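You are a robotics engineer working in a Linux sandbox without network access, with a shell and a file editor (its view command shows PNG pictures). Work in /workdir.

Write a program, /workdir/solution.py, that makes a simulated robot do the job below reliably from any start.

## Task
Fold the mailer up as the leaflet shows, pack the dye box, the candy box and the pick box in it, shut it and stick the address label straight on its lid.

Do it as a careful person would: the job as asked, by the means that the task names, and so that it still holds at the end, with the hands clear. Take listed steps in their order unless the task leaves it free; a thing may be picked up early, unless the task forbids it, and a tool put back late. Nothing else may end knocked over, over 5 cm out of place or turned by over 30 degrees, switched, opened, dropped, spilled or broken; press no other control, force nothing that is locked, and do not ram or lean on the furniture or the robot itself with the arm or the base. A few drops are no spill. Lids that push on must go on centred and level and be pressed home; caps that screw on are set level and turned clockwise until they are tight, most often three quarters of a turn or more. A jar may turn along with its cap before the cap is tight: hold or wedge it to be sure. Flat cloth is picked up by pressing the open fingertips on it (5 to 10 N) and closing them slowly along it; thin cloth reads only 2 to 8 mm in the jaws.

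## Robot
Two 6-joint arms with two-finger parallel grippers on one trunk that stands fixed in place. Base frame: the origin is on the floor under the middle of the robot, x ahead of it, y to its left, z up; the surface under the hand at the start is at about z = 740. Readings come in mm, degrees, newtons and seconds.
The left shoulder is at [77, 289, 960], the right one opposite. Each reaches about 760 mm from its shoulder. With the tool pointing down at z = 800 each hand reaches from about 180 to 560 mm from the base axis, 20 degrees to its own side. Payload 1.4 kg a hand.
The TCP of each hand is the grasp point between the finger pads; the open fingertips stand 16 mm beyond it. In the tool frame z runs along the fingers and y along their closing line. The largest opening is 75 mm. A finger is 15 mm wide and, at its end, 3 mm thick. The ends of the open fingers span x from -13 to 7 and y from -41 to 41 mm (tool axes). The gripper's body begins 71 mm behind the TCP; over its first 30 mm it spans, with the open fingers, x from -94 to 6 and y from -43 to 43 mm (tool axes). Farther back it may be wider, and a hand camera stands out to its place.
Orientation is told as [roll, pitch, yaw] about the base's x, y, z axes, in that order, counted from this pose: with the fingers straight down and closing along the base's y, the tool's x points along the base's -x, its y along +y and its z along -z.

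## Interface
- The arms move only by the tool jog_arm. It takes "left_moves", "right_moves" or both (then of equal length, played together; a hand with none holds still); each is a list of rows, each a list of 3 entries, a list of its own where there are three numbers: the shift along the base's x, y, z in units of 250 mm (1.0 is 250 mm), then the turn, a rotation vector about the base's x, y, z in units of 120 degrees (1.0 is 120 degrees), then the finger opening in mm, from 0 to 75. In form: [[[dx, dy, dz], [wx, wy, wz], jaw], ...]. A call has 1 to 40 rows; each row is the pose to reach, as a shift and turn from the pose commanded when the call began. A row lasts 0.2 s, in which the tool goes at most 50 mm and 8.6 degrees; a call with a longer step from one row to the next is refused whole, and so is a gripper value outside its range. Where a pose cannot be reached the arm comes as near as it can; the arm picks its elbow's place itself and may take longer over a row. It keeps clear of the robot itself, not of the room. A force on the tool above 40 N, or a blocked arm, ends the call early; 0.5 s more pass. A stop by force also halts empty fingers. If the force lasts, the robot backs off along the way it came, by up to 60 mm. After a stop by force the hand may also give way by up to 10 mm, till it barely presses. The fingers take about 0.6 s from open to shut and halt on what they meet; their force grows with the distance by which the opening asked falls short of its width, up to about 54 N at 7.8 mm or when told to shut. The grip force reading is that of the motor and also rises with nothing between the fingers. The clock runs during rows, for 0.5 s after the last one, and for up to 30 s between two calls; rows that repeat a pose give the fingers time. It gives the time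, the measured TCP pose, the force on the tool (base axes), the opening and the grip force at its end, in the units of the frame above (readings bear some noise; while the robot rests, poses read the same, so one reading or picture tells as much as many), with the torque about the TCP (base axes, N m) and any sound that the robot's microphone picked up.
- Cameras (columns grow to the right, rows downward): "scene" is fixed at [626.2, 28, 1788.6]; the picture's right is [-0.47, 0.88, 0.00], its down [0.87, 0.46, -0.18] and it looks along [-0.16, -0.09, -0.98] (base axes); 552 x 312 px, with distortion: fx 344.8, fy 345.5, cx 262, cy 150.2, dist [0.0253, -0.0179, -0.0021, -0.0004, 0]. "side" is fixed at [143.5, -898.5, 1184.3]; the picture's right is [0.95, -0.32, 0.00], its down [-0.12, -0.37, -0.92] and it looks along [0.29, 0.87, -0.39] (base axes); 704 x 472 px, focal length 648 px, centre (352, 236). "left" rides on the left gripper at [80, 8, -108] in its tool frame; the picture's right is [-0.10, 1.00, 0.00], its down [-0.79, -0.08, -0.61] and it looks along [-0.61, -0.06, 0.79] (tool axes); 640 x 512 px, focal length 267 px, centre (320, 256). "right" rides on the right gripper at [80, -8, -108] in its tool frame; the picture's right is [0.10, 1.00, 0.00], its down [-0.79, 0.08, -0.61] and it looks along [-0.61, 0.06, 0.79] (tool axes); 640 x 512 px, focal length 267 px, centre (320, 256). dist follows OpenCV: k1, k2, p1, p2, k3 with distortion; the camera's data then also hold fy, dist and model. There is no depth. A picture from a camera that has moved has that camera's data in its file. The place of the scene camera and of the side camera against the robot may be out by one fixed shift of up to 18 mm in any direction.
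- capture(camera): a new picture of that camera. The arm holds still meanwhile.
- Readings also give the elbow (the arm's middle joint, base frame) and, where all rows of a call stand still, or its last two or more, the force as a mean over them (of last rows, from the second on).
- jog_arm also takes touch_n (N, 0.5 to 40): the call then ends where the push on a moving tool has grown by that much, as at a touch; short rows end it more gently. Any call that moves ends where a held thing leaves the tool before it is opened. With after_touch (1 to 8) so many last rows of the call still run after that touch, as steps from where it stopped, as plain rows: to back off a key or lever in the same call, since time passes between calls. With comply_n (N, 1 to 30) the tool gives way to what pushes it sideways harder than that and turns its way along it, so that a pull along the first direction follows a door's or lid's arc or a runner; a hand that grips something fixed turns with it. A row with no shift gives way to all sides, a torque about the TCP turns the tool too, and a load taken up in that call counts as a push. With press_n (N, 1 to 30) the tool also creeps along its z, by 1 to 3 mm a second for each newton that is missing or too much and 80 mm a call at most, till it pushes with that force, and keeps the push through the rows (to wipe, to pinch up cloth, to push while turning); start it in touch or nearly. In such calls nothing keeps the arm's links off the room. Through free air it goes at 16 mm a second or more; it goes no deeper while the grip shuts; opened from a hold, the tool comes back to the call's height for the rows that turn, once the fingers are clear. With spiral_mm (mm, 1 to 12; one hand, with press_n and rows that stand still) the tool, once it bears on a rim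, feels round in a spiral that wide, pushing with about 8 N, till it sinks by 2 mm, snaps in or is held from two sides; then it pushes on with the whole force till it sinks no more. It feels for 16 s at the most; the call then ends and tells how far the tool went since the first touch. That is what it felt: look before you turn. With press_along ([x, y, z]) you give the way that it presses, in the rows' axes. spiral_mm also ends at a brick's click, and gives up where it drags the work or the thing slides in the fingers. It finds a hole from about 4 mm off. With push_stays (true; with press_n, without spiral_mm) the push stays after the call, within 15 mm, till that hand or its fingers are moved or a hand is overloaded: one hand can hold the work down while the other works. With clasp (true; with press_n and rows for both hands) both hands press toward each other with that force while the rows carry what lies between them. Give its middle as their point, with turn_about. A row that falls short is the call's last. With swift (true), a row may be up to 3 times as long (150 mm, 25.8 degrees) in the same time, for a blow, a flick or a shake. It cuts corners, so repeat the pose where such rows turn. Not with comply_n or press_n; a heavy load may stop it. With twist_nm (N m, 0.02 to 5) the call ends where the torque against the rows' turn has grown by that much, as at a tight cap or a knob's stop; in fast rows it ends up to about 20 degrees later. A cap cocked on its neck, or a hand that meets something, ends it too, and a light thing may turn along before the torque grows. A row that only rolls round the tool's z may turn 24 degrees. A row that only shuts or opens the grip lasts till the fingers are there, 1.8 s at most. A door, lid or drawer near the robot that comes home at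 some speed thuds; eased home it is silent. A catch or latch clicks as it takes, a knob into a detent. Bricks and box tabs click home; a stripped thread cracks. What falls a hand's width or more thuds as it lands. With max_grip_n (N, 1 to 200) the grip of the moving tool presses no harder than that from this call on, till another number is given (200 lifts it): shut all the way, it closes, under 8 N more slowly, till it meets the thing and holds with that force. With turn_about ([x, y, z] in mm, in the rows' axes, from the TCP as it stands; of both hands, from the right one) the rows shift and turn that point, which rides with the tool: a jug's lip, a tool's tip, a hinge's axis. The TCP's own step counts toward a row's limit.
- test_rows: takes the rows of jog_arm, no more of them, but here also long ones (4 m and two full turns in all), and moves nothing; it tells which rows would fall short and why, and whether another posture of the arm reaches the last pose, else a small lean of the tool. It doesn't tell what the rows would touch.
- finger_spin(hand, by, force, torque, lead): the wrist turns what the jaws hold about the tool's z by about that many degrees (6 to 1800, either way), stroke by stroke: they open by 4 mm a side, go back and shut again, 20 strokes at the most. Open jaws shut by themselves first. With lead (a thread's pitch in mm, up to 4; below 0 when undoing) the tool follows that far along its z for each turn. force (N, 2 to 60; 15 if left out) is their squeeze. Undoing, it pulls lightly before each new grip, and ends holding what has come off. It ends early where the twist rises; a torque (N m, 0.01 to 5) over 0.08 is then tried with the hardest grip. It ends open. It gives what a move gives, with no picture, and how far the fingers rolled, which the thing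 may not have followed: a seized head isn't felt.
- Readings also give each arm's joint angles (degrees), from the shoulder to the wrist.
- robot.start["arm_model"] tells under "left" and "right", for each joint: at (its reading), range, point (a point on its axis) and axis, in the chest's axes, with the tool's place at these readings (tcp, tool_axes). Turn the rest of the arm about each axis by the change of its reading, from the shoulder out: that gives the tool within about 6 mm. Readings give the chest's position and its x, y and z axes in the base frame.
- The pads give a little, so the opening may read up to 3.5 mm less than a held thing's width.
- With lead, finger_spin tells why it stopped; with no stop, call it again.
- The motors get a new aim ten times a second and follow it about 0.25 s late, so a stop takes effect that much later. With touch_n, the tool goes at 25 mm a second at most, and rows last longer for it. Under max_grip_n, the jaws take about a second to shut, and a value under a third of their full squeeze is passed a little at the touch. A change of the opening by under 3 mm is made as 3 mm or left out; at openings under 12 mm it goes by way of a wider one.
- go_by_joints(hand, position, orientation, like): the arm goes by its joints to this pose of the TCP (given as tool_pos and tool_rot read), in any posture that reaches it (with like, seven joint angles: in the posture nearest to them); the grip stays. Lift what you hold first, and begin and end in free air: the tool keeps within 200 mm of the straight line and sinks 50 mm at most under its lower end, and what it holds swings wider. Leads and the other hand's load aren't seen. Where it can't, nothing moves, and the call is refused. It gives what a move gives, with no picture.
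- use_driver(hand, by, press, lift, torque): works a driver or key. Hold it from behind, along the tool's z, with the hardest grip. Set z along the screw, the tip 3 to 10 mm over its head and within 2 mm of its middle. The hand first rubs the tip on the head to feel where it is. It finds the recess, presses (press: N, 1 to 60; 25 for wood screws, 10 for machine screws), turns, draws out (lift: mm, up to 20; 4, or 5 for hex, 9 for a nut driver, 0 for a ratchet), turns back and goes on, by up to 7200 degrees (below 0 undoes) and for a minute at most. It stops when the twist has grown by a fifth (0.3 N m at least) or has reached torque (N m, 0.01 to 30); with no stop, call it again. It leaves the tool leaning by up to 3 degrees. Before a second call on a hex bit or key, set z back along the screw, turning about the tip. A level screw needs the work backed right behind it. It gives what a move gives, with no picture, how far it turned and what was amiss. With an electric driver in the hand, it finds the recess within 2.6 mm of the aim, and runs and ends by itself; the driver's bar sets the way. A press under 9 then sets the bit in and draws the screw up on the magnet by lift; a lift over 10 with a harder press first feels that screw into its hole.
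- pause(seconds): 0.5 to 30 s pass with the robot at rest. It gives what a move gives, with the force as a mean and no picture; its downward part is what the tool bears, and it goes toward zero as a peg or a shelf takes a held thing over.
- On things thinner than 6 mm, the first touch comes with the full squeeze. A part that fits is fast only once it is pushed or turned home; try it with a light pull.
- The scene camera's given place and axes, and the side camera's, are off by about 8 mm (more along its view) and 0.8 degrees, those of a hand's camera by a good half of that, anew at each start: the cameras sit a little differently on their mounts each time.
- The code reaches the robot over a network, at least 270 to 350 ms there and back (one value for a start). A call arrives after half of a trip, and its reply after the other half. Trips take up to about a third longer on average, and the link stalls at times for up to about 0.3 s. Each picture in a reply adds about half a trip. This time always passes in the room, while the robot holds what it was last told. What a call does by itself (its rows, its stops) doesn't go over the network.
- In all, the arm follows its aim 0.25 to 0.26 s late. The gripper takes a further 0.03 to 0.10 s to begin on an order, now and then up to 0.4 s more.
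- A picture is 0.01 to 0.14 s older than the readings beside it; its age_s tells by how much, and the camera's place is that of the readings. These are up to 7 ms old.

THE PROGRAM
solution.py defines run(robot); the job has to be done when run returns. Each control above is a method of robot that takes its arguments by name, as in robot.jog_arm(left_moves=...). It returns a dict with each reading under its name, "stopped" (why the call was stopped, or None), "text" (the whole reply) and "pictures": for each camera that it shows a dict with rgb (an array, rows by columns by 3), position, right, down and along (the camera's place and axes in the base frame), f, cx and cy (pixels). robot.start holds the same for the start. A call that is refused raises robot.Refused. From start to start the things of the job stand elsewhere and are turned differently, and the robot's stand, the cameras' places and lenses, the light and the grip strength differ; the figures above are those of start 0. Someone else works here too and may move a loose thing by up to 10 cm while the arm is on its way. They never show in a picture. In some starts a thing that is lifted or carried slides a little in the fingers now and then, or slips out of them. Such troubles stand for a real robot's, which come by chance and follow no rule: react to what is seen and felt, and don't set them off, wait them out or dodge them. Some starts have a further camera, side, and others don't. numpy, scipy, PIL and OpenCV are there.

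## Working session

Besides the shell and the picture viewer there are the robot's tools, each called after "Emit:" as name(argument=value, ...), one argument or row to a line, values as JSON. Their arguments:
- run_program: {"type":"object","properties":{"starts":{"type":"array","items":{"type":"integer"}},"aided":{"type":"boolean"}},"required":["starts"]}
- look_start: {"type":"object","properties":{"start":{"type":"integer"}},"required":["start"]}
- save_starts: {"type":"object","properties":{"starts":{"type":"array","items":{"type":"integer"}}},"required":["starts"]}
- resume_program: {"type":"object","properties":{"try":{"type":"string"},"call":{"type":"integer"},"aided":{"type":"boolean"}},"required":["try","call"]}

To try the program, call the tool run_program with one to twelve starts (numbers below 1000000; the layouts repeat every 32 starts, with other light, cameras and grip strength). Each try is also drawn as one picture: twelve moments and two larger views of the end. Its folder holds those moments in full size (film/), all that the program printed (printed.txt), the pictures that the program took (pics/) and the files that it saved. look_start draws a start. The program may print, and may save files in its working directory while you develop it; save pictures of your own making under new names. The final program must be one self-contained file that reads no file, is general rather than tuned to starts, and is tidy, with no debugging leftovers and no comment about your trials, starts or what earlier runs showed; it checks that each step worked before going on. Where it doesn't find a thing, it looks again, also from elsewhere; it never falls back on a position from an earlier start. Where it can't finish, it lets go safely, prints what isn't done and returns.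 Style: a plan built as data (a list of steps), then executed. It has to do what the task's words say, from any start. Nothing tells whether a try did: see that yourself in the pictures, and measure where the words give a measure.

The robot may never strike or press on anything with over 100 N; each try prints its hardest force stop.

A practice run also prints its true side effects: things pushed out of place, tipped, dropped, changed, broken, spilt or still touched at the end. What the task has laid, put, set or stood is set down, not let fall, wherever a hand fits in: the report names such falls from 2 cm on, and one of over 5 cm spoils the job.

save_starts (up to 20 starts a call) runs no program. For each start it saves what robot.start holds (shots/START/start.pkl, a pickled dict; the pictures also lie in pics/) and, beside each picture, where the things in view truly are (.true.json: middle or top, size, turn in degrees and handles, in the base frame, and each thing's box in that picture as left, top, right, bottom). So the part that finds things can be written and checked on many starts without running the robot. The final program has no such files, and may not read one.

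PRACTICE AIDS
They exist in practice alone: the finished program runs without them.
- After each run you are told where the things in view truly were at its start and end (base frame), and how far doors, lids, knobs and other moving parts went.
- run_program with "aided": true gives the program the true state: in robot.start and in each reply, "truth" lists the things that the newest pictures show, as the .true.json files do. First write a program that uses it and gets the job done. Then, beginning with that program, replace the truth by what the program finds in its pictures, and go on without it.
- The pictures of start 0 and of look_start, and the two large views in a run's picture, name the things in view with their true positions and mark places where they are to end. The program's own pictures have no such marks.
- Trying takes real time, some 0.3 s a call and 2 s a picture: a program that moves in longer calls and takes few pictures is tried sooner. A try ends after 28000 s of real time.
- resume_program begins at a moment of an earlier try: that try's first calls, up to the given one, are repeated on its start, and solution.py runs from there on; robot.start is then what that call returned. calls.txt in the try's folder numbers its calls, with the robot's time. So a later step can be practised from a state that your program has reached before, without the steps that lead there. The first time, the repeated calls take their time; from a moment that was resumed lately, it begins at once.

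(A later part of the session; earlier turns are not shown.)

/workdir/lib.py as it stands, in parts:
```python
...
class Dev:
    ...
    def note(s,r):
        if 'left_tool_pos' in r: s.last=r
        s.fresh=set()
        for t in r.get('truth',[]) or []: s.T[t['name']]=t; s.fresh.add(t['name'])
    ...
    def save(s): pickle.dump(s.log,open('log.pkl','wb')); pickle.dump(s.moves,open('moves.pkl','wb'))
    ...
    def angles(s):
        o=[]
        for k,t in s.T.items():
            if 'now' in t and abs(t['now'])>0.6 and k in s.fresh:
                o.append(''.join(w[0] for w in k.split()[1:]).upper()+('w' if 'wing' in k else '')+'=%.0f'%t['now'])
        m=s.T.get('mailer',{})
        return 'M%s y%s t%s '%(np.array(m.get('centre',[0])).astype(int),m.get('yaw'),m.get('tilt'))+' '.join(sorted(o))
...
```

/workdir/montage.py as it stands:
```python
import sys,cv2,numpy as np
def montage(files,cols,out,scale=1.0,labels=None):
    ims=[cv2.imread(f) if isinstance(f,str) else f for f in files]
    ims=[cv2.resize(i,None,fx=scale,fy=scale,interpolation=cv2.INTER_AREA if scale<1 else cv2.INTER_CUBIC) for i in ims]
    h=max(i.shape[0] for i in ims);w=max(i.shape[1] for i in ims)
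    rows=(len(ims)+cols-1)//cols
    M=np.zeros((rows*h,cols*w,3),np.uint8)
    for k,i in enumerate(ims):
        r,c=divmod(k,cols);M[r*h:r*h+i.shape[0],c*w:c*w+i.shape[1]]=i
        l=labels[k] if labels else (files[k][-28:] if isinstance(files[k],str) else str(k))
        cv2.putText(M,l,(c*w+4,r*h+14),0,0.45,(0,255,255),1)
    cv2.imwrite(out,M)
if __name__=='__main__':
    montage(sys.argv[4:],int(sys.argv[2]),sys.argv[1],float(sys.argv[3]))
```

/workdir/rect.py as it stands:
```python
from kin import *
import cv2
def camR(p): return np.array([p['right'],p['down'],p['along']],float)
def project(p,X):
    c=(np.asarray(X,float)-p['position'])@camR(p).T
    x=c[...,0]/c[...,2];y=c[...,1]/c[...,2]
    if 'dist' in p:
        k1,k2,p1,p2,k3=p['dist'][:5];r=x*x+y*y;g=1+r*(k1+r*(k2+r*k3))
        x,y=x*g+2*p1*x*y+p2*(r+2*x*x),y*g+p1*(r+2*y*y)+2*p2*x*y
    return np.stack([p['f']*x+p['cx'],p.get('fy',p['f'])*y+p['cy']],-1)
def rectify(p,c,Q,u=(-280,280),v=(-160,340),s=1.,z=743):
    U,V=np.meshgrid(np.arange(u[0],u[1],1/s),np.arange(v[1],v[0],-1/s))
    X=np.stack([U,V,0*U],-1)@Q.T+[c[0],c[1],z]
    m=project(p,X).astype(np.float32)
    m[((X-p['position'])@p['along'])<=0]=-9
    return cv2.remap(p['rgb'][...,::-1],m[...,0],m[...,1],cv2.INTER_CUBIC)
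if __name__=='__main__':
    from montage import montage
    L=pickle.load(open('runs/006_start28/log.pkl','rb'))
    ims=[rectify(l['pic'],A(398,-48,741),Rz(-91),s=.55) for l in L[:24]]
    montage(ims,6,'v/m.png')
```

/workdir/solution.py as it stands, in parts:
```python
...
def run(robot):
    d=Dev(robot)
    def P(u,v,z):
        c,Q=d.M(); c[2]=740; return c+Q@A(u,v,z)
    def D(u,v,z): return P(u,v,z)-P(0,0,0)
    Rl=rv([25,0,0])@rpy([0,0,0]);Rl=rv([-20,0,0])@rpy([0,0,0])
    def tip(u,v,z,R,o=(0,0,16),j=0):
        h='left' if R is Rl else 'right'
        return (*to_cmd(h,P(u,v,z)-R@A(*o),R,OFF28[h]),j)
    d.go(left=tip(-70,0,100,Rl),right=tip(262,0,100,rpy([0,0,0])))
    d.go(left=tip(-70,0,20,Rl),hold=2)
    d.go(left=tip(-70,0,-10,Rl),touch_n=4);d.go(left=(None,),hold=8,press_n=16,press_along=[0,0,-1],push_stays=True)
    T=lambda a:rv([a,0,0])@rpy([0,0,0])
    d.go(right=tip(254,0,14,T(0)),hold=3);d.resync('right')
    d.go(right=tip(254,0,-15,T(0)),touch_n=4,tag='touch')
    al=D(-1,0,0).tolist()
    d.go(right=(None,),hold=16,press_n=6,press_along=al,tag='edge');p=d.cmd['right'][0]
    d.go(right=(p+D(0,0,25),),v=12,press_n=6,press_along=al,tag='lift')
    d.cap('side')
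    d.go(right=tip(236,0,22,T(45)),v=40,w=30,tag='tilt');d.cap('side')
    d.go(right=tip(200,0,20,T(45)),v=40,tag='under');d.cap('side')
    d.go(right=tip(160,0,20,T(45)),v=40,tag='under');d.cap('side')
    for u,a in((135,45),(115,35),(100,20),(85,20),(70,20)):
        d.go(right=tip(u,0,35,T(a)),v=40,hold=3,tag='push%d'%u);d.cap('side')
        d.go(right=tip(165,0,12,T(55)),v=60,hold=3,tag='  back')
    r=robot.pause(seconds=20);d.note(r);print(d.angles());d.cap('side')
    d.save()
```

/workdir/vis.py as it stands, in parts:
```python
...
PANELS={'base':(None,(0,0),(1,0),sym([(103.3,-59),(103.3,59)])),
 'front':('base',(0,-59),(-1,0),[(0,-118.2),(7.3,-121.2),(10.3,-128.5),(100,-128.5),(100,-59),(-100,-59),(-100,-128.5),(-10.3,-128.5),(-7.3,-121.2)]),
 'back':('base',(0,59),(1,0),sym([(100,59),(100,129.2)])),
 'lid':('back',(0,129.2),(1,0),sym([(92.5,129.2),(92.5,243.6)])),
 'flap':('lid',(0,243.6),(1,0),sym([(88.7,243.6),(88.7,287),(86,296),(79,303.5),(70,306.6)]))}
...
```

Emit:
run_program(
  starts=[28],
  aided=true,
)

```text
start 28: the program ran to its end; ended at 82 s after 32 calls; force stops 0; side effects: pk label is still touched; pk box is still touched; picture: runs/018_start28/film.png
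truly, at the start (base frame, mm): mailer middle [398.0, -48.0, 741.0], turned -91.0 degrees; dye box middle [297.0, 176.0, 748.0], turned -103.0 degrees; mailer inside top [402.0, -48.0, 743.0], turned -91.0 degrees; candy box middle [419.0, 259.0, 748.0], turned -114.0 degrees; pick box middle [312.0, -389.0, 748.0], turned 175.0 degrees; address label middle [557.0, -285.0, 815.0], turned -121.0 degrees; mailer left front ear middle [308.0, 79.0, 741.0], turned to -0.0 degrees (shut 90.0, open 0.0); mailer right front ear middle [303.0, -173.0, 741.0], turned to -0.0 degrees (shut 90.0, open 0.0); mailer right outer wall middle [396.0, -187.0, 741.0], turned to -0.0 degrees (shut 90.0, open 0.0); mailer right wall top middle [395.0, -225.0, 741.0], turned to 0.0 degrees (shut 90.0, open 0.0); mailer left wall top middle [401.0, 128.0, 741.0], turned to 0.0 degrees (shut 90.0, open 0.0); mailer left outer wall middle [400.0, 90.0, 741.0], turned to -0.0 degrees (shut 90.0, open 0.0); mailer right inner wall middle [395.0, -263.0, 741.0], turned to 0.0 degrees (shut 90.0, open 0.0); mailer left inner wall middle [402.0, 166.0, 741.0], turned to 0.0 degrees (shut 90.0, open 0.0); mailer right back ear middle [489.0, -176.0, 741.0], turned to 0.0 degrees (shut 90.0, open 0.0); mailer front wall middle [304.0, -47.0, 741.0], turned to 0.0 degrees (shut 90.0, open 0.0)
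truly, at the end (base frame, mm): mailer middle [398.0, -50.0, 741.0], turned -91.0 degrees; dye box middle [297.0, 176.0, 748.0], turned -103.0 degrees; mailer inside top [402.0, -50.0, 743.0], turned -91.0 degrees; candy box middle [419.0, 259.0, 748.0], turned -114.0 degrees; pick box middle [312.0, -389.0, 748.0], turned 175.0 degrees; address label middle [557.0, -285.0, 815.0], turned -121.0 degrees; mailer right wall top middle [395.0, -227.0, 742.0], turned to 0.3 degrees (shut 90.0, open 0.0); mailer right outer wall middle [396.0, -189.0, 741.0], turned to -0.0 degrees (shut 90.0, open 0.0); mailer right inner wall middle [395.0, -265.0, 742.0], turned to 0.4 degrees (shut 90.0, open 0.0); mailer left outer wall middle [400.0, 88.0, 742.0], turned to 0.0 degrees (shut 90.0, open 0.0); mailer left wall top middle [401.0, 127.0, 742.0], turned to -0.0 degrees (shut 90.0, open 0.0); mailer right back ear middle [489.0, -178.0, 742.0], turned to -0.0 degrees (shut 90.0, open 0.0); mailer left front ear middle [307.0, 78.0, 742.0], turned to 0.0 degrees (shut 90.0, open 0.0); mailer left back ear middle [493.0, 75.0, 742.0], turned to 0.0 degrees (shut 90.0, open 0.0); mailer right front ear middle [303.0, -175.0, 742.0], turned to -0.0 degrees (shut 90.0, open 0.0); mailer front wall middle [304.0, -49.0, 742.0], turned to 0.0 degrees (shut 90.0, open 0.0)
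truly, parts that move: mailer left front ear turns from 90 (shut) to 0 (open) degrees: -0 at the start, -0 to -0 on the way, 0 at the end; mailer right front ear turns from 90 (shut) to 0 (open) degrees: -0 at the start, -0 to -0 on the way, -0 at the end; mailer right outer wall turns from 90 (shut) to 0 (open) degrees: -0 at the start, -0 to 2.8 on the way, -0 at the end; mailer right wall top turns from 90 (shut) to 0 (open) degrees: 0 at the start, 0 to 6.3 on the way, 0.3 at the end; mailer left wall top turns from 90 (shut) to 0 (open) degrees: 0 at the start, 0 to 0 on the way, -0 at the end; mailer left outer wall turns from 90 (shut) to 0 (open) degrees: -0 at the start, -0 to -0 on the way, 0 at the end; mailer right inner wall turns from 90 (shut) to 0 (open) degrees: 0 at the start, 0 to 6.1 on the way, 0.4 at the end; mailer left inner wall turns from 90 (shut) to 0 (open) degrees: 0 at the start, 0 to 0 on the way, -0 at the end
touch t=12 r p[ 393 -300  755] e[-2  1  0] F[-2  0  0] | M[398 -49 741] y-91.0 t0 
edge t=16 r p[ 393 -294  756] e[ -2 -12   1] F[-3 -6  0] | M[398 -49 741] y-91.0 t0 
lift t=20 r p[ 394 -292  778] e[ -1 -13  -2] F[ 0 -7 -1] | M[398 -49 741] y-91.0 t0 RIW=6 ROW=3 RWT=6
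tilt t=22 r p[ 397 -296  774] e[ 2 -2 -2] F[-4  2  1] | M[398 -49 741] y-91.0 t0 
under t=25 r p[ 393 -258  771] e[-3  0 -2] F[ 4 -2 -2] | M[398 -49 741] y-91.0 t0 
under t=27 r p[ 394 -219  771] e[-2 -2 -3] F[ 2 -2 -1] | M[398 -49 741] y-91.0 t0 
push135 t=30 r p[ 394 -193  787] e[-1 -1 -2] F[ 4 -1 -2] | M[398 -49 741] y-91.0 t0 
  back t=33 r p[ 395 -222  764] e[0 2 0] F[ 1 -1  0] | M[398 -49 741] y-91.0 t0 
push115 t=36 r p[ 394 -168  790] e[-1  2 -1] F[ 3  0 -2] | M[398 -49 741] y-91.0 t0 
  back t=39 r p[ 396 -221  766] e[0 4 2] F[-2  1  3] | M[398 -49 741] y-91.0 t0 
push100 t=42 r p[ 396 -148  791] e[ 0  3 -1] F[ 0 -1 -1] | M[398 -49 741] y-91.0 t0 
  back t=46 r p[ 396 -221  768] e[1 3 4] F[-1  1  1] | M[398 -49 741] y-91.0 t0 
push85 t=49 r p[ 396 -134  793] e[0 3 0] F[ 0 -1 -1] | M[398 -49 741] y-91.0 t0 
  back t=53 r p[ 396 -223  763] e[ 0  1 -1] F[-2  1  1] | M[398 -49 741] y-91.0 t0 
push70 t=57 r p[ 397 -119  794] e[1 2 1] F[-4 -1  0] | M[398 -49 741] y-91.0 t0 
  back t=61 r p[ 396 -221  766] e[0 3 3] F[-2  1  2] | M[398 -50 741] y-91.0 t0 
M[398 -50 741] y-91.0 t0
```

```bash
cd /workdir; python3 - <<'E'
s=open('solution.py').read()
a=s.index("    d.go(right=(p+D(0,0,25),)")
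s=s[:a]+'''    for k in range(7):
        d.go(right=(d.cmd['right'][0]+D(0,0,12),),v=15,press_n=5,press_along=D(-1,0,-.1*k).tolist(),tag='lift')
        if k%2: d.cap('side')
    d.go(right=(d.pos('right')+D(40,0,60),),v=60,hold=3,tag='rel');d.cap('side')
    r=robot.pause(seconds=20);d.note(r);print(d.angles());d.cap('side')
    d.save()
'''
open('solution.py','w').write(s)
E
```

```text
(no output)
```

Emit:
run_program(
  starts=[28],
  aided=true,
)

```text
start 28: the program ran to its end; ended at 54 s after 21 calls; force stops 0; side effects: pk box is still touched; picture: runs/019_start28/film.png
truly, at the start (base frame, mm): mailer middle [398.0, -48.0, 741.0], turned -91.0 degrees; dye box middle [297.0, 176.0, 748.0], turned -103.0 degrees; mailer inside top [402.0, -48.0, 743.0], turned -91.0 degrees; candy box middle [419.0, 259.0, 748.0], turned -114.0 degrees; pick box middle [312.0, -389.0, 748.0], turned 175.0 degrees; address label middle [557.0, -285.0, 815.0], turned -121.0 degrees; mailer left front ear middle [308.0, 79.0, 741.0], turned to -0.0 degrees (shut 90.0, open 0.0); mailer right front ear middle [303.0, -173.0, 741.0], turned to -0.0 degrees (shut 90.0, open 0.0); mailer right outer wall middle [396.0, -187.0, 741.0], turned to -0.0 degrees (shut 90.0, open 0.0); mailer right wall top middle [395.0, -225.0, 741.0], turned to 0.0 degrees (shut 90.0, open 0.0); mailer left wall top middle [401.0, 128.0, 741.0], turned to 0.0 degrees (shut 90.0, open 0.0); mailer left outer wall middle [400.0, 90.0, 741.0], turned to -0.0 degrees (shut 90.0, open 0.0); mailer right inner wall middle [395.0, -263.0, 741.0], turned to 0.0 degrees (shut 90.0, open 0.0); mailer left inner wall middle [402.0, 166.0, 741.0], turned to 0.0 degrees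 (shut 90.0, open 0.0); mailer right back ear middle [489.0, -176.0, 741.0], turned to 0.0 degrees (shut 90.0, open 0.0); mailer front wall middle [304.0, -47.0, 741.0], turned to 0.0 degrees (shut 90.0, open 0.0)
truly, at the end (base frame, mm): mailer middle [398.0, -49.0, 741.0], turned -91.0 degrees; dye box middle [297.0, 176.0, 748.0], turned -103.0 degrees; mailer inside top [402.0, -49.0, 743.0], turned -91.0 degrees; candy box middle [419.0, 259.0, 748.0], turned -114.0 degrees; pick box middle [312.0, -389.0, 748.0], turned 175.0 degrees; address label middle [557.0, -285.0, 815.0], turned -121.0 degrees; mailer left outer wall middle [400.0, 89.0, 741.0], turned to 0.0 degrees (shut 90.0, open 0.0); mailer left wall top middle [401.0, 128.0, 742.0], turned to -0.0 degrees (shut 90.0, open 0.0); mailer left front ear middle [307.0, 79.0, 742.0], turned to 0.0 degrees (shut 90.0, open 0.0); mailer left back ear middle [493.0, 76.0, 742.0], turned to 0.0 degrees (shut 90.0, open 0.0); mailer front wall middle [304.0, -48.0, 741.0], turned to 0.0 degrees (shut 90.0, open 0.0); mailer back wall middle [492.0, -51.0, 741.0], turned to 0.0 degrees (shut 90.0, open 0.0); mailer left inner wall middle [401.0, 165.0, 742.0], turned to -0.0 degrees (shut 90.0, open 0.0); mailer right inner wall middle [395.0, -264.0, 744.0], turned to -0.9 degrees (shut 90.0, open 0.0); mailer right wall top middle [395.0, -226.0, 744.0], turned to -1.4 degrees (shut 90.0, open 0.0); mailer right outer wall middle [396.0, -188.0, 743.0], turned to 2.0 degrees (shut 90.0, open 0.0)
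truly, parts that move: mailer left front ear turns from 90 (shut) to 0 (open) degrees: -0 at the start, -0 to -0 on the way, 0 at the end; mailer right front ear turns from 90 (shut) to 0 (open) degrees: -0 at the start, -0 to -0 on the way, -0 at the end; mailer right outer wall turns from 90 (shut) to 0 (open) degrees: -0 at the start, -0 to 18.2 on the way, 2 at the end; mailer right wall top turns from 90 (shut) to 0 (open) degrees: 0 at the start, -1.4 to 13.6 on the way, -1.4 at the end; mailer left wall top turns from 90 (shut) to 0 (open) degrees: 0 at the start, 0 to 0 on the way, -0 at the end; mailer left outer wall turns from 90 (shut) to 0 (open) degrees: -0 at the start, -0 to -0 on the way, 0 at the end; mailer right inner wall turns from 90 (shut) to 0 (open) degrees: 0 at the start, -1 to 12.7 on the way, -0.9 at the end; mailer left inner wall turns from 90 (shut) to 0 (open) degrees: 0 at the start, 0 to 0 on the way, -0 at the end
touch t=12 r p[ 393 -300  755] e[-2  1  0] F[-2  0  0] | M[398 -49 741] y-91.0 t0 
edge t=16 r p[ 393 -294  756] e[ -2 -12   1] F[-3 -6  0] | M[398 -49 741] y-91.0 t0 
lift t=18 r p[ 394 -294  766] e[ -1 -13  -2] F[ 0 -6 -1] | M[398 -49 741] y-91.0 t0 RIW=3 ROW=1 RWT=3
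lift t=20 r p[ 394 -292  777] e[ -1 -10  -3] F[ 1 -5 -2] | M[398 -49 741] y-91.0 t0 RIW=5 ROW=3 RWT=5
lift t=22 r p[ 394 -290  789] e[-1 -8 -3] F[ 0 -4 -2] | M[398 -49 741] y-91.0 t0 RIW=7 ROW=6 RWT=7
lift t=24 r p[ 394 -286  800] e[-1 -8 -3] F[ 1 -4 -2] | M[398 -49 741] y-91.0 t0 RIW=9 ROW=9 RWT=9
lift t=26 r p[ 394 -282  810] e[-1 -5 -3] F[-1 -3 -2] | M[398 -49 741] y-91.0 t0 RIW=11 ROW=11 RWT=12
lift t=27 r p[ 394 -277  820] e[-1 -7 -2] F[ 0 -4 -2] | M[398 -49 741] y-91.0 t0 RIW=12 ROW=14 RWT=13
lift t=29 r p[ 394 -272  830] e[-1 -5 -3] F[ 0 -3 -2] | M[398 -49 741] y-91.0 t0 RIW=13 ROW=18 RWT=14
rel t=32 r p[ 393 -307  888] e[ 0  4 -2] F[ 0  1 -2] | M[398 -49 741] y-91.0 t0 RIW=-1 ROW=2 RWT=-1
M[398 -49 741] y-91.0 t0 RIW=-1 ROW=2 RWT=-1
```

```bash
cd /workdir; python3 - <<'E'
s=open('solution.py').read()
a=s.index("    for k in range(7):")
s=s[:a]+'''    for k in range(18):
        e=(d.pos('right')+A(0,0,-16)-P(103,0,0))@d.M()[1];th=np.arctan2(e[2],e[0]);ph=min(th,.6)
        d.go(right=(d.cmd['right'][0]+14*D(-np.sin(th),0,np.cos(th)),),v=20,press_n=5,press_along=D(-np.cos(ph),0,-np.sin(ph)).tolist(),tag='lift')
        if k%3==2: d.cap('side')
    d.go(right=(d.pos('right')+D(0,0,60),),v=60,hold=3,tag='rel');d.cap('side')
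    for t in (2,5,20):
        r=robot.pause(seconds=t);d.note(r);print(d.angles())
    d.cap('side')
    d.save()
'''
open('solution.py','w').write(s)
E
```

```text
(no output)
```

Emit:
run_program(
  starts=[28],
  aided=true,
)

```text
start 28: the program ran to its end; ended at 81 s after 37 calls; force stops 0; side effects: pk box is still touched; picture: runs/020_start28/film.png
truly, at the start (base frame, mm): mailer middle [398.0, -48.0, 741.0], turned -91.0 degrees; dye box middle [297.0, 176.0, 748.0], turned -103.0 degrees; mailer inside top [402.0, -48.0, 743.0], turned -91.0 degrees; candy box middle [419.0, 259.0, 748.0], turned -114.0 degrees; pick box middle [312.0, -389.0, 748.0], turned 175.0 degrees; address label middle [557.0, -285.0, 815.0], turned -121.0 degrees; mailer left front ear middle [308.0, 79.0, 741.0], turned to -0.0 degrees (shut 90.0, open 0.0); mailer right front ear middle [303.0, -173.0, 741.0], turned to -0.0 degrees (shut 90.0, open 0.0); mailer right outer wall middle [396.0, -187.0, 741.0], turned to -0.0 degrees (shut 90.0, open 0.0); mailer right wall top middle [395.0, -225.0, 741.0], turned to 0.0 degrees (shut 90.0, open 0.0); mailer left wall top middle [401.0, 128.0, 741.0], turned to 0.0 degrees (shut 90.0, open 0.0); mailer left outer wall middle [400.0, 90.0, 741.0], turned to -0.0 degrees (shut 90.0, open 0.0); mailer right inner wall middle [395.0, -263.0, 741.0], turned to 0.0 degrees (shut 90.0, open 0.0); mailer left inner wall middle [402.0, 166.0, 741.0], turned to 0.0 degrees (shut 90.0, open 0.0); mailer right back ear middle [489.0, -176.0, 741.0], turned to 0.0 degrees (shut 90.0, open 0.0); mailer front wall middle [304.0, -47.0, 741.0], turned to 0.0 degrees (shut 90.0, open 0.0)
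truly, at the end (base frame, mm): mailer middle [398.0, -50.0, 741.0], turned -91.0 degrees; dye box middle [297.0, 176.0, 748.0], turned -103.0 degrees; mailer inside top [402.0, -50.0, 743.0], turned -91.0 degrees; candy box middle [419.0, 259.0, 748.0], turned -114.0 degrees; pick box middle [312.0, -389.0, 748.0], turned 175.0 degrees; address label middle [557.0, -285.0, 815.0], turned -121.0 degrees; mailer left outer wall middle [400.0, 89.0, 742.0], turned to 0.0 degrees (shut 90.0, open 0.0); mailer left wall top middle [401.0, 127.0, 742.0], turned to -0.0 degrees (shut 90.0, open 0.0); mailer left front ear middle [307.0, 78.0, 742.0], turned to 0.0 degrees (shut 90.0, open 0.0); mailer left back ear middle [493.0, 75.0, 742.0], turned to 0.0 degrees (shut 90.0, open 0.0); mailer front wall middle [304.0, -48.0, 741.0], turned to 0.0 degrees (shut 90.0, open 0.0); mailer back wall middle [492.0, -51.0, 741.0], turned to 0.0 degrees (shut 90.0, open 0.0); mailer left inner wall middle [401.0, 165.0, 742.0], turned to -0.0 degrees (shut 90.0, open 0.0); mailer right outer wall middle [396.0, -188.0, 742.0], turned to 0.1 degrees (shut 90.0, open 0.0); mailer right back ear middle [489.0, -178.0, 742.0], turned to -0.0 degrees (shut 90.0, open 0.0); mailer right front ear middle [303.0, -175.0, 742.0], turned to -0.0 degrees (shut 90.0, open 0.0)
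truly, parts that move: mailer left front ear turns from 90 (shut) to 0 (open) degrees: -0 at the start, -0 to -0 on the way, 0 at the end; mailer right front ear turns from 90 (shut) to 0 (open) degrees: -0 at the start, -0 to -0 on the way, -0 at the end; mailer right outer wall turns from 90 (shut) to 0 (open) degrees: -0 at the start, -0 to 13.1 on the way, 0.1 at the end; mailer right wall top turns from 90 (shut) to 0 (open) degrees: 0 at the start, 0 to 54.6 on the way, 25.9 at the end; mailer left wall top turns from 90 (shut) to 0 (open) degrees: 0 at the start, 0 to 0 on the way, -0 at the end; mailer left outer wall turns from 90 (shut) to 0 (open) degrees: -0 at the start, -0 to -0 on the way, 0 at the end; mailer right inner wall turns from 90 (shut) to 0 (open) degrees: 0 at the start, -1.7 to 14.6 on the way, -1.6 at the end; mailer left inner wall turns from 90 (shut) to 0 (open) degrees: 0 at the start, 0 to 0 on the way, -0 at the end
touch t=12 r p[ 393 -300  755] e[-2  0  0] F[-1  0  2] | M[398 -49 741] y-91.0 t0 
edge t=16 r p[ 393 -294  756] e[ -2 -12   1] F[-2 -6  1] | M[398 -49 741] y-91.0 t0 
lift t=18 r p[ 394 -294  768] e[-1 -7 -2] F[ 0 -4 -2] | M[398 -49 741] y-91.0 t0 RIW=2 ROW=2 RWT=3
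lift t=20 r p[ 394 -292  782] e[-1 -8 -1] F[ 0 -4 -2] | M[398 -49 741] y-91.0 t0 RIW=6 ROW=4 RWT=6
lift t=21 r p[ 394 -287  795] e[-1 -9 -1] F[ 0 -5 -2] | M[398 -49 741] y-91.0 t0 RIW=9 ROW=7 RWT=9
lift t=24 r p[ 394 -281  808] e[ -1 -10  -1] F[-1 -5 -1] | M[398 -49 741] y-91.0 t0 RIW=12 ROW=9 RWT=13
lift t=25 r p[ 394 -274  820] e[-1 -7 -2] F[ 1 -4 -1] | M[398 -49 741] y-91.0 t0 RIW=15 ROW=11 RWT=18
lift t=27 r p[ 394 -261  831] e[-1 -5 -2] F[ 0 -3 -2] | M[398 -49 741] y-91.0 t0 RIW=15 ROW=11 RWT=32
lift t=29 r p[ 395 -247  839] e[-1 -3 -2] F[ 0 -2 -1] | M[398 -49 741] y-91.0 t0 RIW=15 ROW=11 RWT=44
lift t=30 r p[ 395 -231  846] e[-1 -3 -1] F[ 0 -2 -1] | M[398 -49 741] y-91.0 t0 RIW=15 ROW=13 RWT=55
lift t=32 r p[ 398 -206  851] e[ 1 -1  3] F[-5 -1  1] | M[398 -49 741] y-91.0 t0 RIW=-2 RWT=26
lift t=34 r p[ 398 -184  851] e[ 1 -3  5] F[-5 -3  0] | M[398 -49 741] y-91.0 t0 RIW=-2 RWT=26
lift t=36 r p[ 399 -161  850] e[ 2 -1  4] F[-4 -1  1] | M[398 -49 741] y-91.0 t0 RIW=-2 RWT=26
lift t=38 r p[ 399 -137  844] e[ 1 -3  5] F[-4 -3  0] | M[398 -49 741] y-91.0 t0 RWT=26
lift t=40 r p[ 398 -113  836] e[ 0 -2  6] F[-4 -3  0] | M[398 -49 741] y-91.0 t0 RWT=26
lift t=41 r p[397 -92 824] e[-2 -2  6] F[-4 -2  1] | M[398 -49 741] y-91.0 t0 
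lift t=43 r p[397 -72 808] e[-2 -3  7] F[-5 -4  1] | M[398 -49 741] y-91.0 t0 
lift t=45 r p[398 -54 790] e[-1 -3  7] F[-4 -3  1] | M[398 -49 741] y-91.0 t0 
   ! None ["right hand out of reach, approached as far as the arm can: row 1 (row 1: the arm would meet the robot's body; short by 3.0 mm and 0.0 degrees)"]
lift t=46 r p[398 -53 789] e[ 0 -4  3] F[-2 -2  2] | M[398 -49 741] y-91.0 t0 
   ! None ["right hand out of reach, approached as far as the arm can: row 1 (row 1: the arm would meet the robot's body; short by 3.0 mm and 0.0 degrees)"]
lift t=47 r p[398 -53 789] e[ 0 -3  2] F[-3 -2  1] | M[398 -49 741] y-91.0 t0 
rel t=50 r p[399 -56 846] e[ 1 -2 -3] F[ 0  1 -1] | M[398 -49 741] y-91.0 t0 
M[398 -49 741] y-91.0 t0 
M[398 -49 741] y-91.0 t0 
M[398 -50 741] y-91.0 t0
```

```bash
cd /workdir; python3 - <<'E'
s=open('solution.py').read()
a=s.index("    for k in range(18):")
s=s[:a]+'''    for k in range(8):
        e=(d.pos('right')+A(0,0,-16)-P(103,0,0))@d.M()[1];th=np.arctan2(e[2],e[0]);ph=min(th,.6)
        d.go(right=(d.cmd['right'][0]+14*D(-np.sin(th),0,np.cos(th)),),v=20,press_n=5,press_along=D(-np.cos(ph),0,-np.sin(ph)).tolist())
    print(d.angles())
    d.go(right=(d.pos('right')+D(30,0,40),),v=60,hold=3,tag='rel');d.cap('side')
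    d.go(right=[tip(280,20,100,T(0)),tip(270,20,20,T(50)),tip(260,20,6,T(50))],hold=2)
    d.go(right=tip(235,20,6,T(50)),v=40);d.go(right=tip(215,20,30,T(50)),v=40,tag='under');d.cap('side')
    d.go(right=tip(170,20,30,T(50)),v=40,tag='under');d.cap('side')
    for u,z,a in((135,35,50),(118,45,35),(103,50,20),(85,50,15),(65,45,10),(55,35,0),(45,22,0)):
        d.go(right=tip(u,20,z,T(a)),v=40,hold=3,tag='push%d'%u);d.cap('side')
        d.go(right=tip(165,20,25,T(50)),v=60,hold=3,tag='  back');d.cap('side')
    for t in (2,5,20):
        r=robot.pause(seconds=t);d.note(r);print(d.angles())
    d.cap('side')
    d.save()
'''
s=s.replace('(-70,0,','(-90,0,').replace('rv([-20,0,0])','rv([-30,0,0])')
open('solution.py','w').write(s)
E
```

```text
(no output)
```

Emit:
run_program(
  starts=[28],
  aided=true,
)

```text
start 28: the program ran to its end; ended at 126 s after 55 calls; force stops 0; side effects: pk box is still touched; pk label feed is still touched; pk label is still touched; picture: runs/021_start28/film.png
truly, at the start (base frame, mm): mailer middle [398.0, -48.0, 741.0], turned -91.0 degrees; dye box middle [297.0, 176.0, 748.0], turned -103.0 degrees; mailer inside top [402.0, -48.0, 743.0], turned -91.0 degrees; candy box middle [419.0, 259.0, 748.0], turned -114.0 degrees; pick box middle [312.0, -389.0, 748.0], turned 175.0 degrees; address label middle [557.0, -285.0, 815.0], turned -121.0 degrees; mailer left front ear middle [308.0, 79.0, 741.0], turned to -0.0 degrees (shut 90.0, open 0.0); mailer right front ear middle [303.0, -173.0, 741.0], turned to -0.0 degrees (shut 90.0, open 0.0); mailer right outer wall middle [396.0, -187.0, 741.0], turned to -0.0 degrees (shut 90.0, open 0.0); mailer right wall top middle [395.0, -225.0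, 741.0], turned to 0.0 degrees (shut 90.0, open 0.0); mailer left wall top middle [401.0, 128.0, 741.0], turned to 0.0 degrees (shut 90.0, open 0.0); mailer left outer wall middle [400.0, 90.0, 741.0], turned to -0.0 degrees (shut 90.0, open 0.0); mailer right inner wall middle [395.0, -263.0, 741.0], turned to 0.0 degrees (shut 90.0, open 0.0); mailer left inner wall middle [402.0, 166.0, 741.0], turned to 0.0 degrees (shut 90.0, open 0.0); mailer right back ear middle [489.0, -176.0, 741.0], turned to 0.0 degrees (shut 90.0, open 0.0); mailer front wall middle [304.0, -47.0, 741.0], turned to 0.0 degrees (shut 90.0, open 0.0)
truly, at the end (base frame, mm): mailer middle [400.0, -57.0, 741.0], turned -89.0 degrees; dye box middle [297.0, 176.0, 748.0], turned -103.0 degrees; mailer inside top [404.0, -56.0, 743.0], turned -89.0 degrees; candy box middle [419.0, 259.0, 748.0], turned -114.0 degrees; pick box middle [312.0, -389.0, 748.0], turned 175.0 degrees; address label middle [568.0, -229.0, 823.0], turned -126.0 degrees; mailer right wall top middle [402.0, -172.0, 814.0], turned to -18.2 degrees (shut 90.0, open 0.0); mailer left outer wall middle [399.0, 82.0, 742.0], turned to 0.0 degrees (shut 90.0, open 0.0); mailer right inner wall middle [402.0, -189.0, 847.0], turned to 0.2 degrees (shut 90.0, open 0.0); mailer right outer wall middle [402.0, -165.0, 776.0], turned to 81.0 degrees (shut 90.0, open 0.0); mailer left wall top middle [398.0, 120.0, 742.0], turned to -0.0 degrees (shut 90.0, open 0.0); mailer left front ear middle [306.0, 69.0, 742.0], turned to 0.2 degrees (shut 90.0, open 0.0); mailer left back ear middle [492.0, 71.0, 742.0], turned to 0.2 degrees (shut 90.0, open 0.0); mailer right back ear middle [495.0, -182.0, 742.0], turned to 0.0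 degrees (shut 90.0, open 0.0); mailer left inner wall middle [398.0, 158.0, 742.0], turned to -0.0 degrees (shut 90.0, open 0.0); mailer right front ear middle [309.0, -184.0, 742.0], turned to -0.0 degrees (shut 90.0, open 0.0)
truly, parts that move: mailer left front ear turns from 90 (shut) to 0 (open) degrees: -0 at the start, -0 to 0.2 on the way, 0.2 at the end; mailer right front ear turns from 90 (shut) to 0 (open) degrees: -0 at the start, -0 to -0 on the way, -0 at the end; mailer right outer wall turns from 90 (shut) to 0 (open) degrees: -0 at the start, -0 to 140.9 on the way, 81 at the end; mailer right wall top turns from 90 (shut) to 0 (open) degrees: 0 at the start, -30.8 to 56 on the way, -18.2 at the end; mailer left wall top turns from 90 (shut) to 0 (open) degrees: 0 at the start, 0 to 0 on the way, -0 at the end; mailer left outer wall turns from 90 (shut) to 0 (open) degrees: -0 at the start, -0 to 0.2 on the way, 0 at the end; mailer right inner wall turns from 90 (shut) to 0 (open) degrees: 0 at the start, -10.6 to 14.6 on the way, 0.2 at the end; mailer left inner wall turns from 90 (shut) to 0 (open) degrees: 0 at the start, 0 to 0 on the way, -0 at the end
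touch t=12 r p[ 394 -304  755] e[-1  0  0] F[-3  0  0] | M[398 -52 741] y-91.0 t0 
edge t=16 r p[ 394 -298  756] e[ -1 -12   0] F[ 1 -6  0] | M[398 -53 741] y-91.0 t0 
M[398 -53 741] y-91.0 t0 RIW=14 ROW=12 RWT=56
rel t=32 r p[ 395 -262  883] e[ 0  3 -2] F[ 0  0 -1] | M[398 -53 741] y-91.0 t0 RIW=-2 RWT=24
under t=39 r p[ 414 -277  780] e[-2  1 -3] F[ 4 -3 -2] | M[398 -54 741] y-91.0 t0 RIW=4 ROW=4 RWT=35
under t=41 r p[ 411 -244  781] e[ -4 -10  -2] F[ -4 -22   6] | M[398 -54 742] y-91.0 t0 RIW=5 ROW=14 RWT=41
push135 t=44 r p[ 410 -217  782] e[ -5 -18  -6] F[  2 -28  12] | M[398 -52 741] y-91.0 t0 RIW=2 ROW=34 RWT=29
  back t=47 r p[ 410 -223  781] e[-6  4  3] F[-8  0  6] | M[398 -52 742] y-91.0 t0 RIW=1 ROW=34 RWT=25
push118 t=50 r p[ 412 -170  805] e[-4  6  4] F[ 2 -2  4] | M[398 -52 741] y-91.0 t0 RIW=-11 ROW=99 RWT=-31
  back t=53 r p[ 411 -210  799] e[-5 17 21] F[-10   7  20] | M[399 -53 741] y-90.0 t0 RIW=-1 ROW=59 RWT=-4
push103 t=57 r p[ 416 -151  810] e[-3  8  2] F[-1  0  2] | M[399 -54 741] y-90.0 t0 RIW=-9 ROW=114 RWT=-31
  back t=60 r p[ 413 -209  801] e[-7 19 23] F[-11   7  20] | M[400 -54 741] y-90.0 t0 RIW=-1 ROW=61 RWT=-9
push85 t=65 r p[ 420 -136  810] e[0 4 2] F[-4 -2  1] | M[400 -54 741] y-90.0 t0 RIW=-1 ROW=115 RWT=-16
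  back t=68 r p[ 417 -207  800] e[-3 22 22] F[-10  10  18] | M[400 -54 741] y-90.0 t0 RIW=1 ROW=64 RWT=-10
push65 t=73 r p[ 421 -115  804] e[1 4 0] F[-4 -4  1] | M[400 -55 741] y-90.0 t0 ROW=133 RWT=-21
  back t=77 r p[ 418 -206  800] e[-2 23 21] F[-6 15 14] | M[400 -55 741] y-90.0 t0 ROW=72 RWT=-18
push55 t=82 r p[ 421 -112  794] e[ 2 -5  0] F[-3 -6  2] | M[400 -55 741] y-89.0 t0 ROW=140 RWT=-17
  back t=86 r p[ 419 -204  800] e[-4 25 22] F[-3 12 14] | M[400 -55 741] y-89.0 t0 ROW=78 RWT=-18
push45 t=91 r p[ 418 -116  787] e[ -2 -20   6] F[ 1 -9  6] | M[400 -56 741] y-89.0 t0 ROW=141 RWT=-18
  back t=96 r p[ 418 -204  799] e[-5 26 21] F[-9 18 13] | M[400 -56 741] y-89.0 t0 ROW=81 RWT=-18
M[400 -56 741] y-89.0 t0 ROW=81 RWT=-18
M[400 -56 741] y-89.0 t0 ROW=81 RWT=-18
M[400 -57 741] y-89.0 t0 ROW=81 RWT=-18
```

View /workdir/runs/021_start28/film.png

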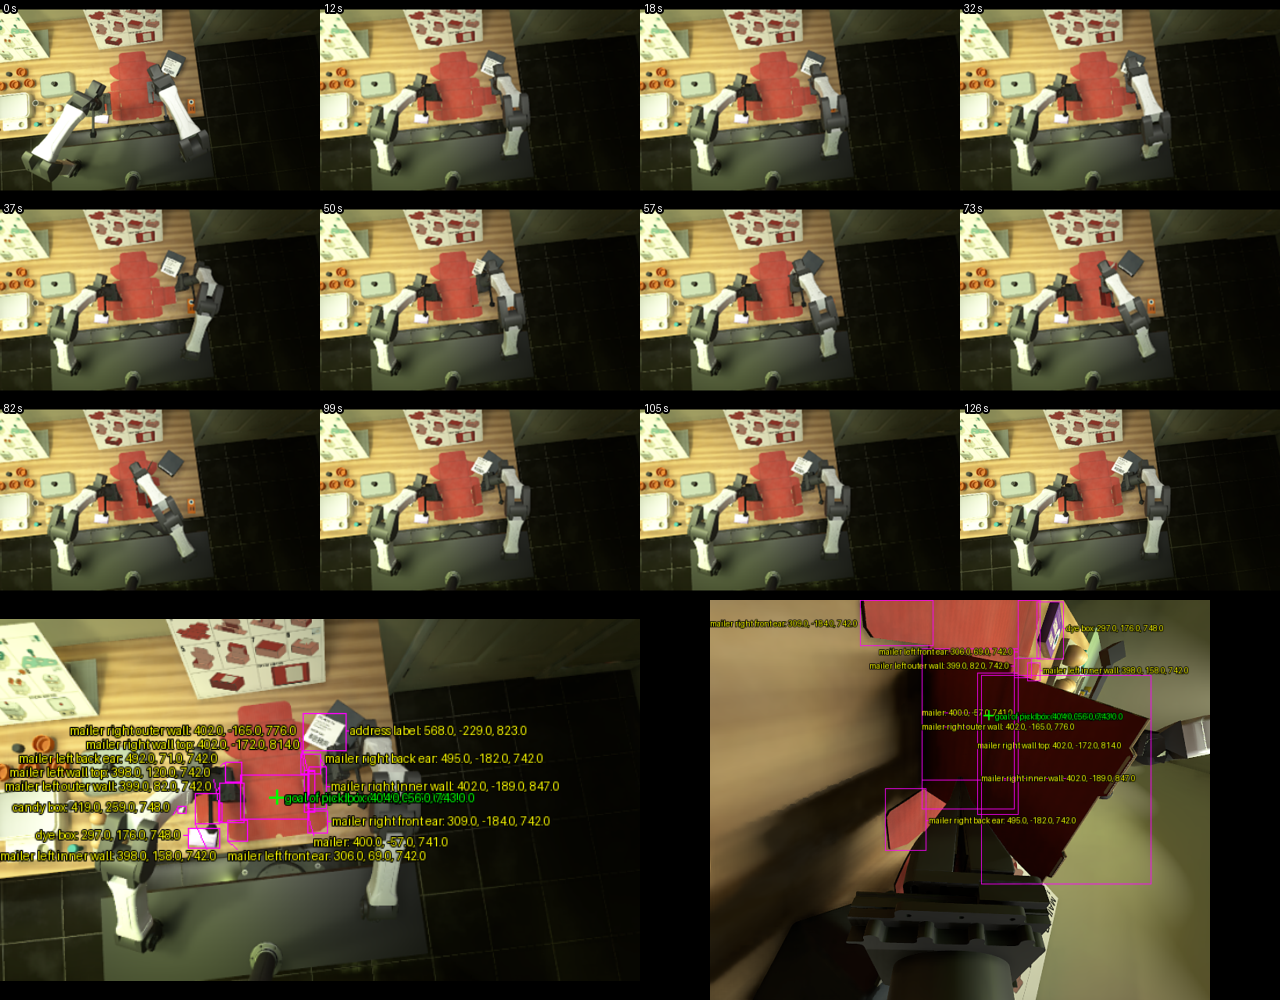

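```bash
cd /workdir; ls runs/021_start28/pics | head -50; python3 montage.py v/m.png 3 0.7 $(ls runs/021_start28/pics/*side.png | sed -n '2p;3p;4p;5p;6p;7p;13p;15p;17p')
```

```text
000_left.json
000_left.png
000_right.json
000_right.png
000_scene.json
000_scene.png
000_side.json
000_side.png
022_side.json
022_side.png
027_side.json
027_side.png
029_side.json
029_side.png
032_side.json
032_side.png
034_side.json
034_side.png
037_side.json
037_side.png
039_side.json
039_side.png
042_side.json
042_side.png
044_side.json
044_side.png
047_side.json
047_side.png
049_side.json
049_side.png
052_side.json
052_side.png
054_side.json
054_side.png
057_side.json
057_side.png
059_side.json
059_side.png
062_side.json
062_side.png
064_side.json
064_side.png
071_side.json
071_side.png
```

View /workdir/v/m.png

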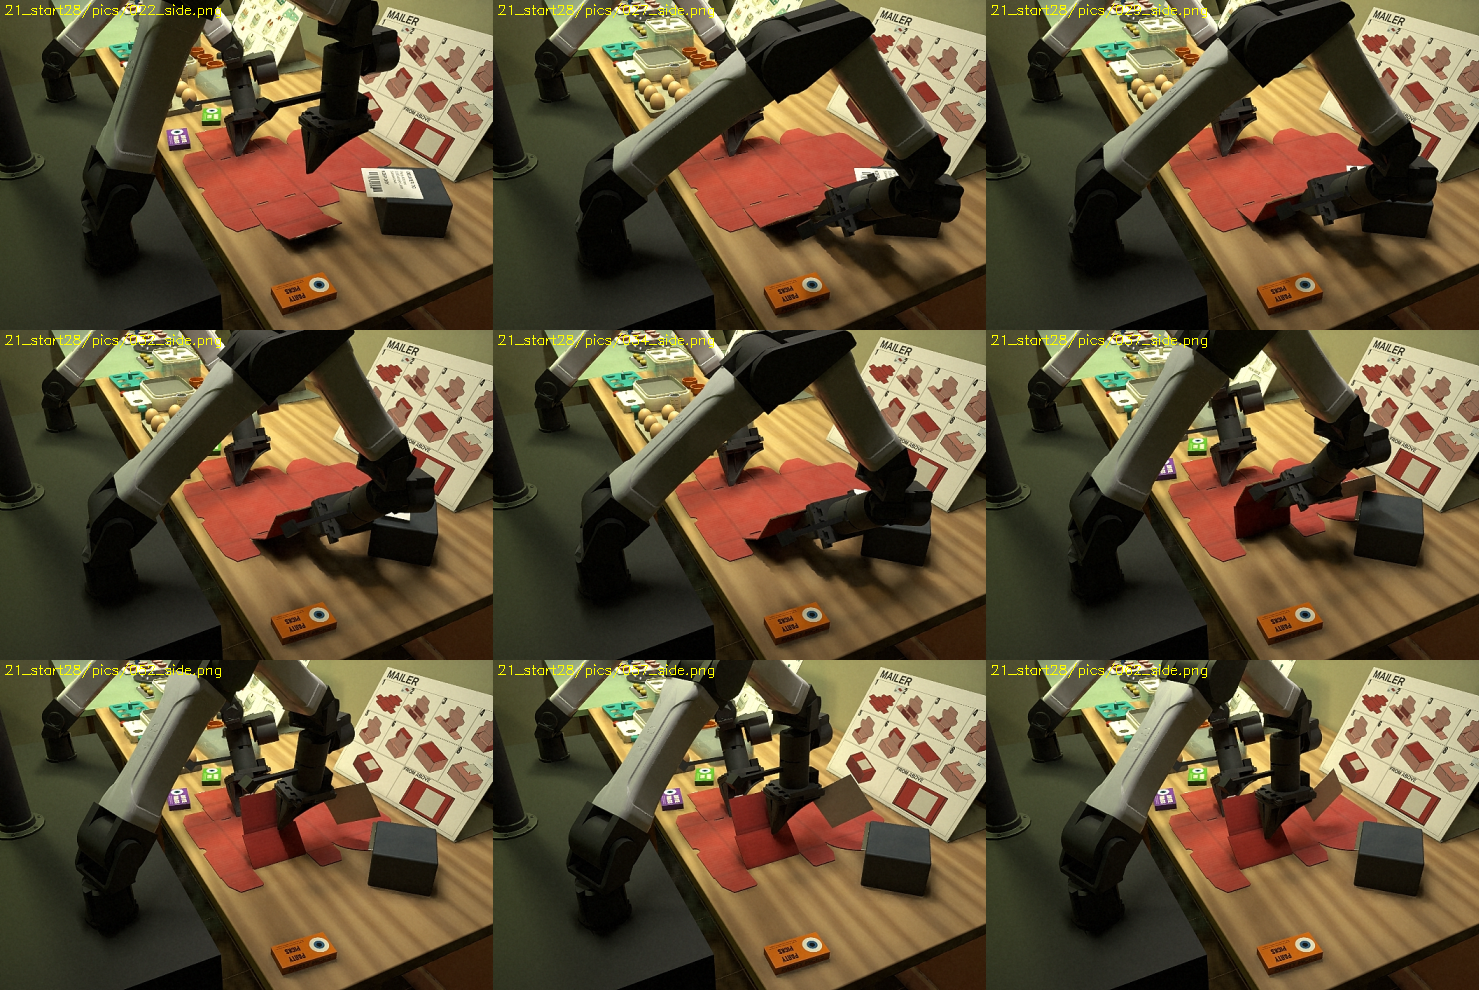

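```bash
cd /workdir; cat > tops.py <<'E'
from vis import *
from montage import montage
import sys
ims=[]
S=range(int(sys.argv[1]),int(sys.argv[2]))
for s in S:
    d=pickle.load(open(f'shots/{s}/start.pkl','rb'));p=d['pictures']['scene']
    T={}
    for c in('scene','side','left','right'):
        f=f'shots/{s}/pics/000_{c}.true.json'
        if os.path.exists(f):
            for t in json.load(open(f))['things']: T[t['name']]=t
    k=.36
    im=rectify(p,A(0,0,0),Rz(-90),u=(-520,620),v=(100,900),s=k,z=742)
    px=lambda X:(int((-X[1]+520)*k),int((900-X[0])*k))
    m=T['mailer'];c=A(*m['centre']);Q=Rz(m['yaw'])
    for n,(_,_,_,poly) in PANELS.items(): cv2.polylines(im,[np.array([px(c+Q@A(*a,0)) for a in poly])],True,(0,255,255),1)
    for n,sz in(('dye box',(85,52)),('candy box',(80,50)),('pick box',(90,45)),('address label',(95,95))):
        if n in T:
            t=T[n];cv2.polylines(im,[np.array([px(A(*t['centre'])+Rz(t['yaw'])@A(a*sz[0]/2,b*sz[1]/2,0)) for a,b in((1,1),(1,-1),(-1,-1),(-1,1))])],True,(255,255,0),1)
    cv2.drawMarker(im,px((400,0)),(255,255,255),cv2.MARKER_CROSS,12)
    ims.append(im)
montage(ims,4,'v/m.png',labels=[str(s) for s in S])
E
python3 tops.py 0 16; cp v/m.png v/m1.png; python3 tops.py 16 32; cp v/m.png v/m2.png
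```

```text
(no output)
```

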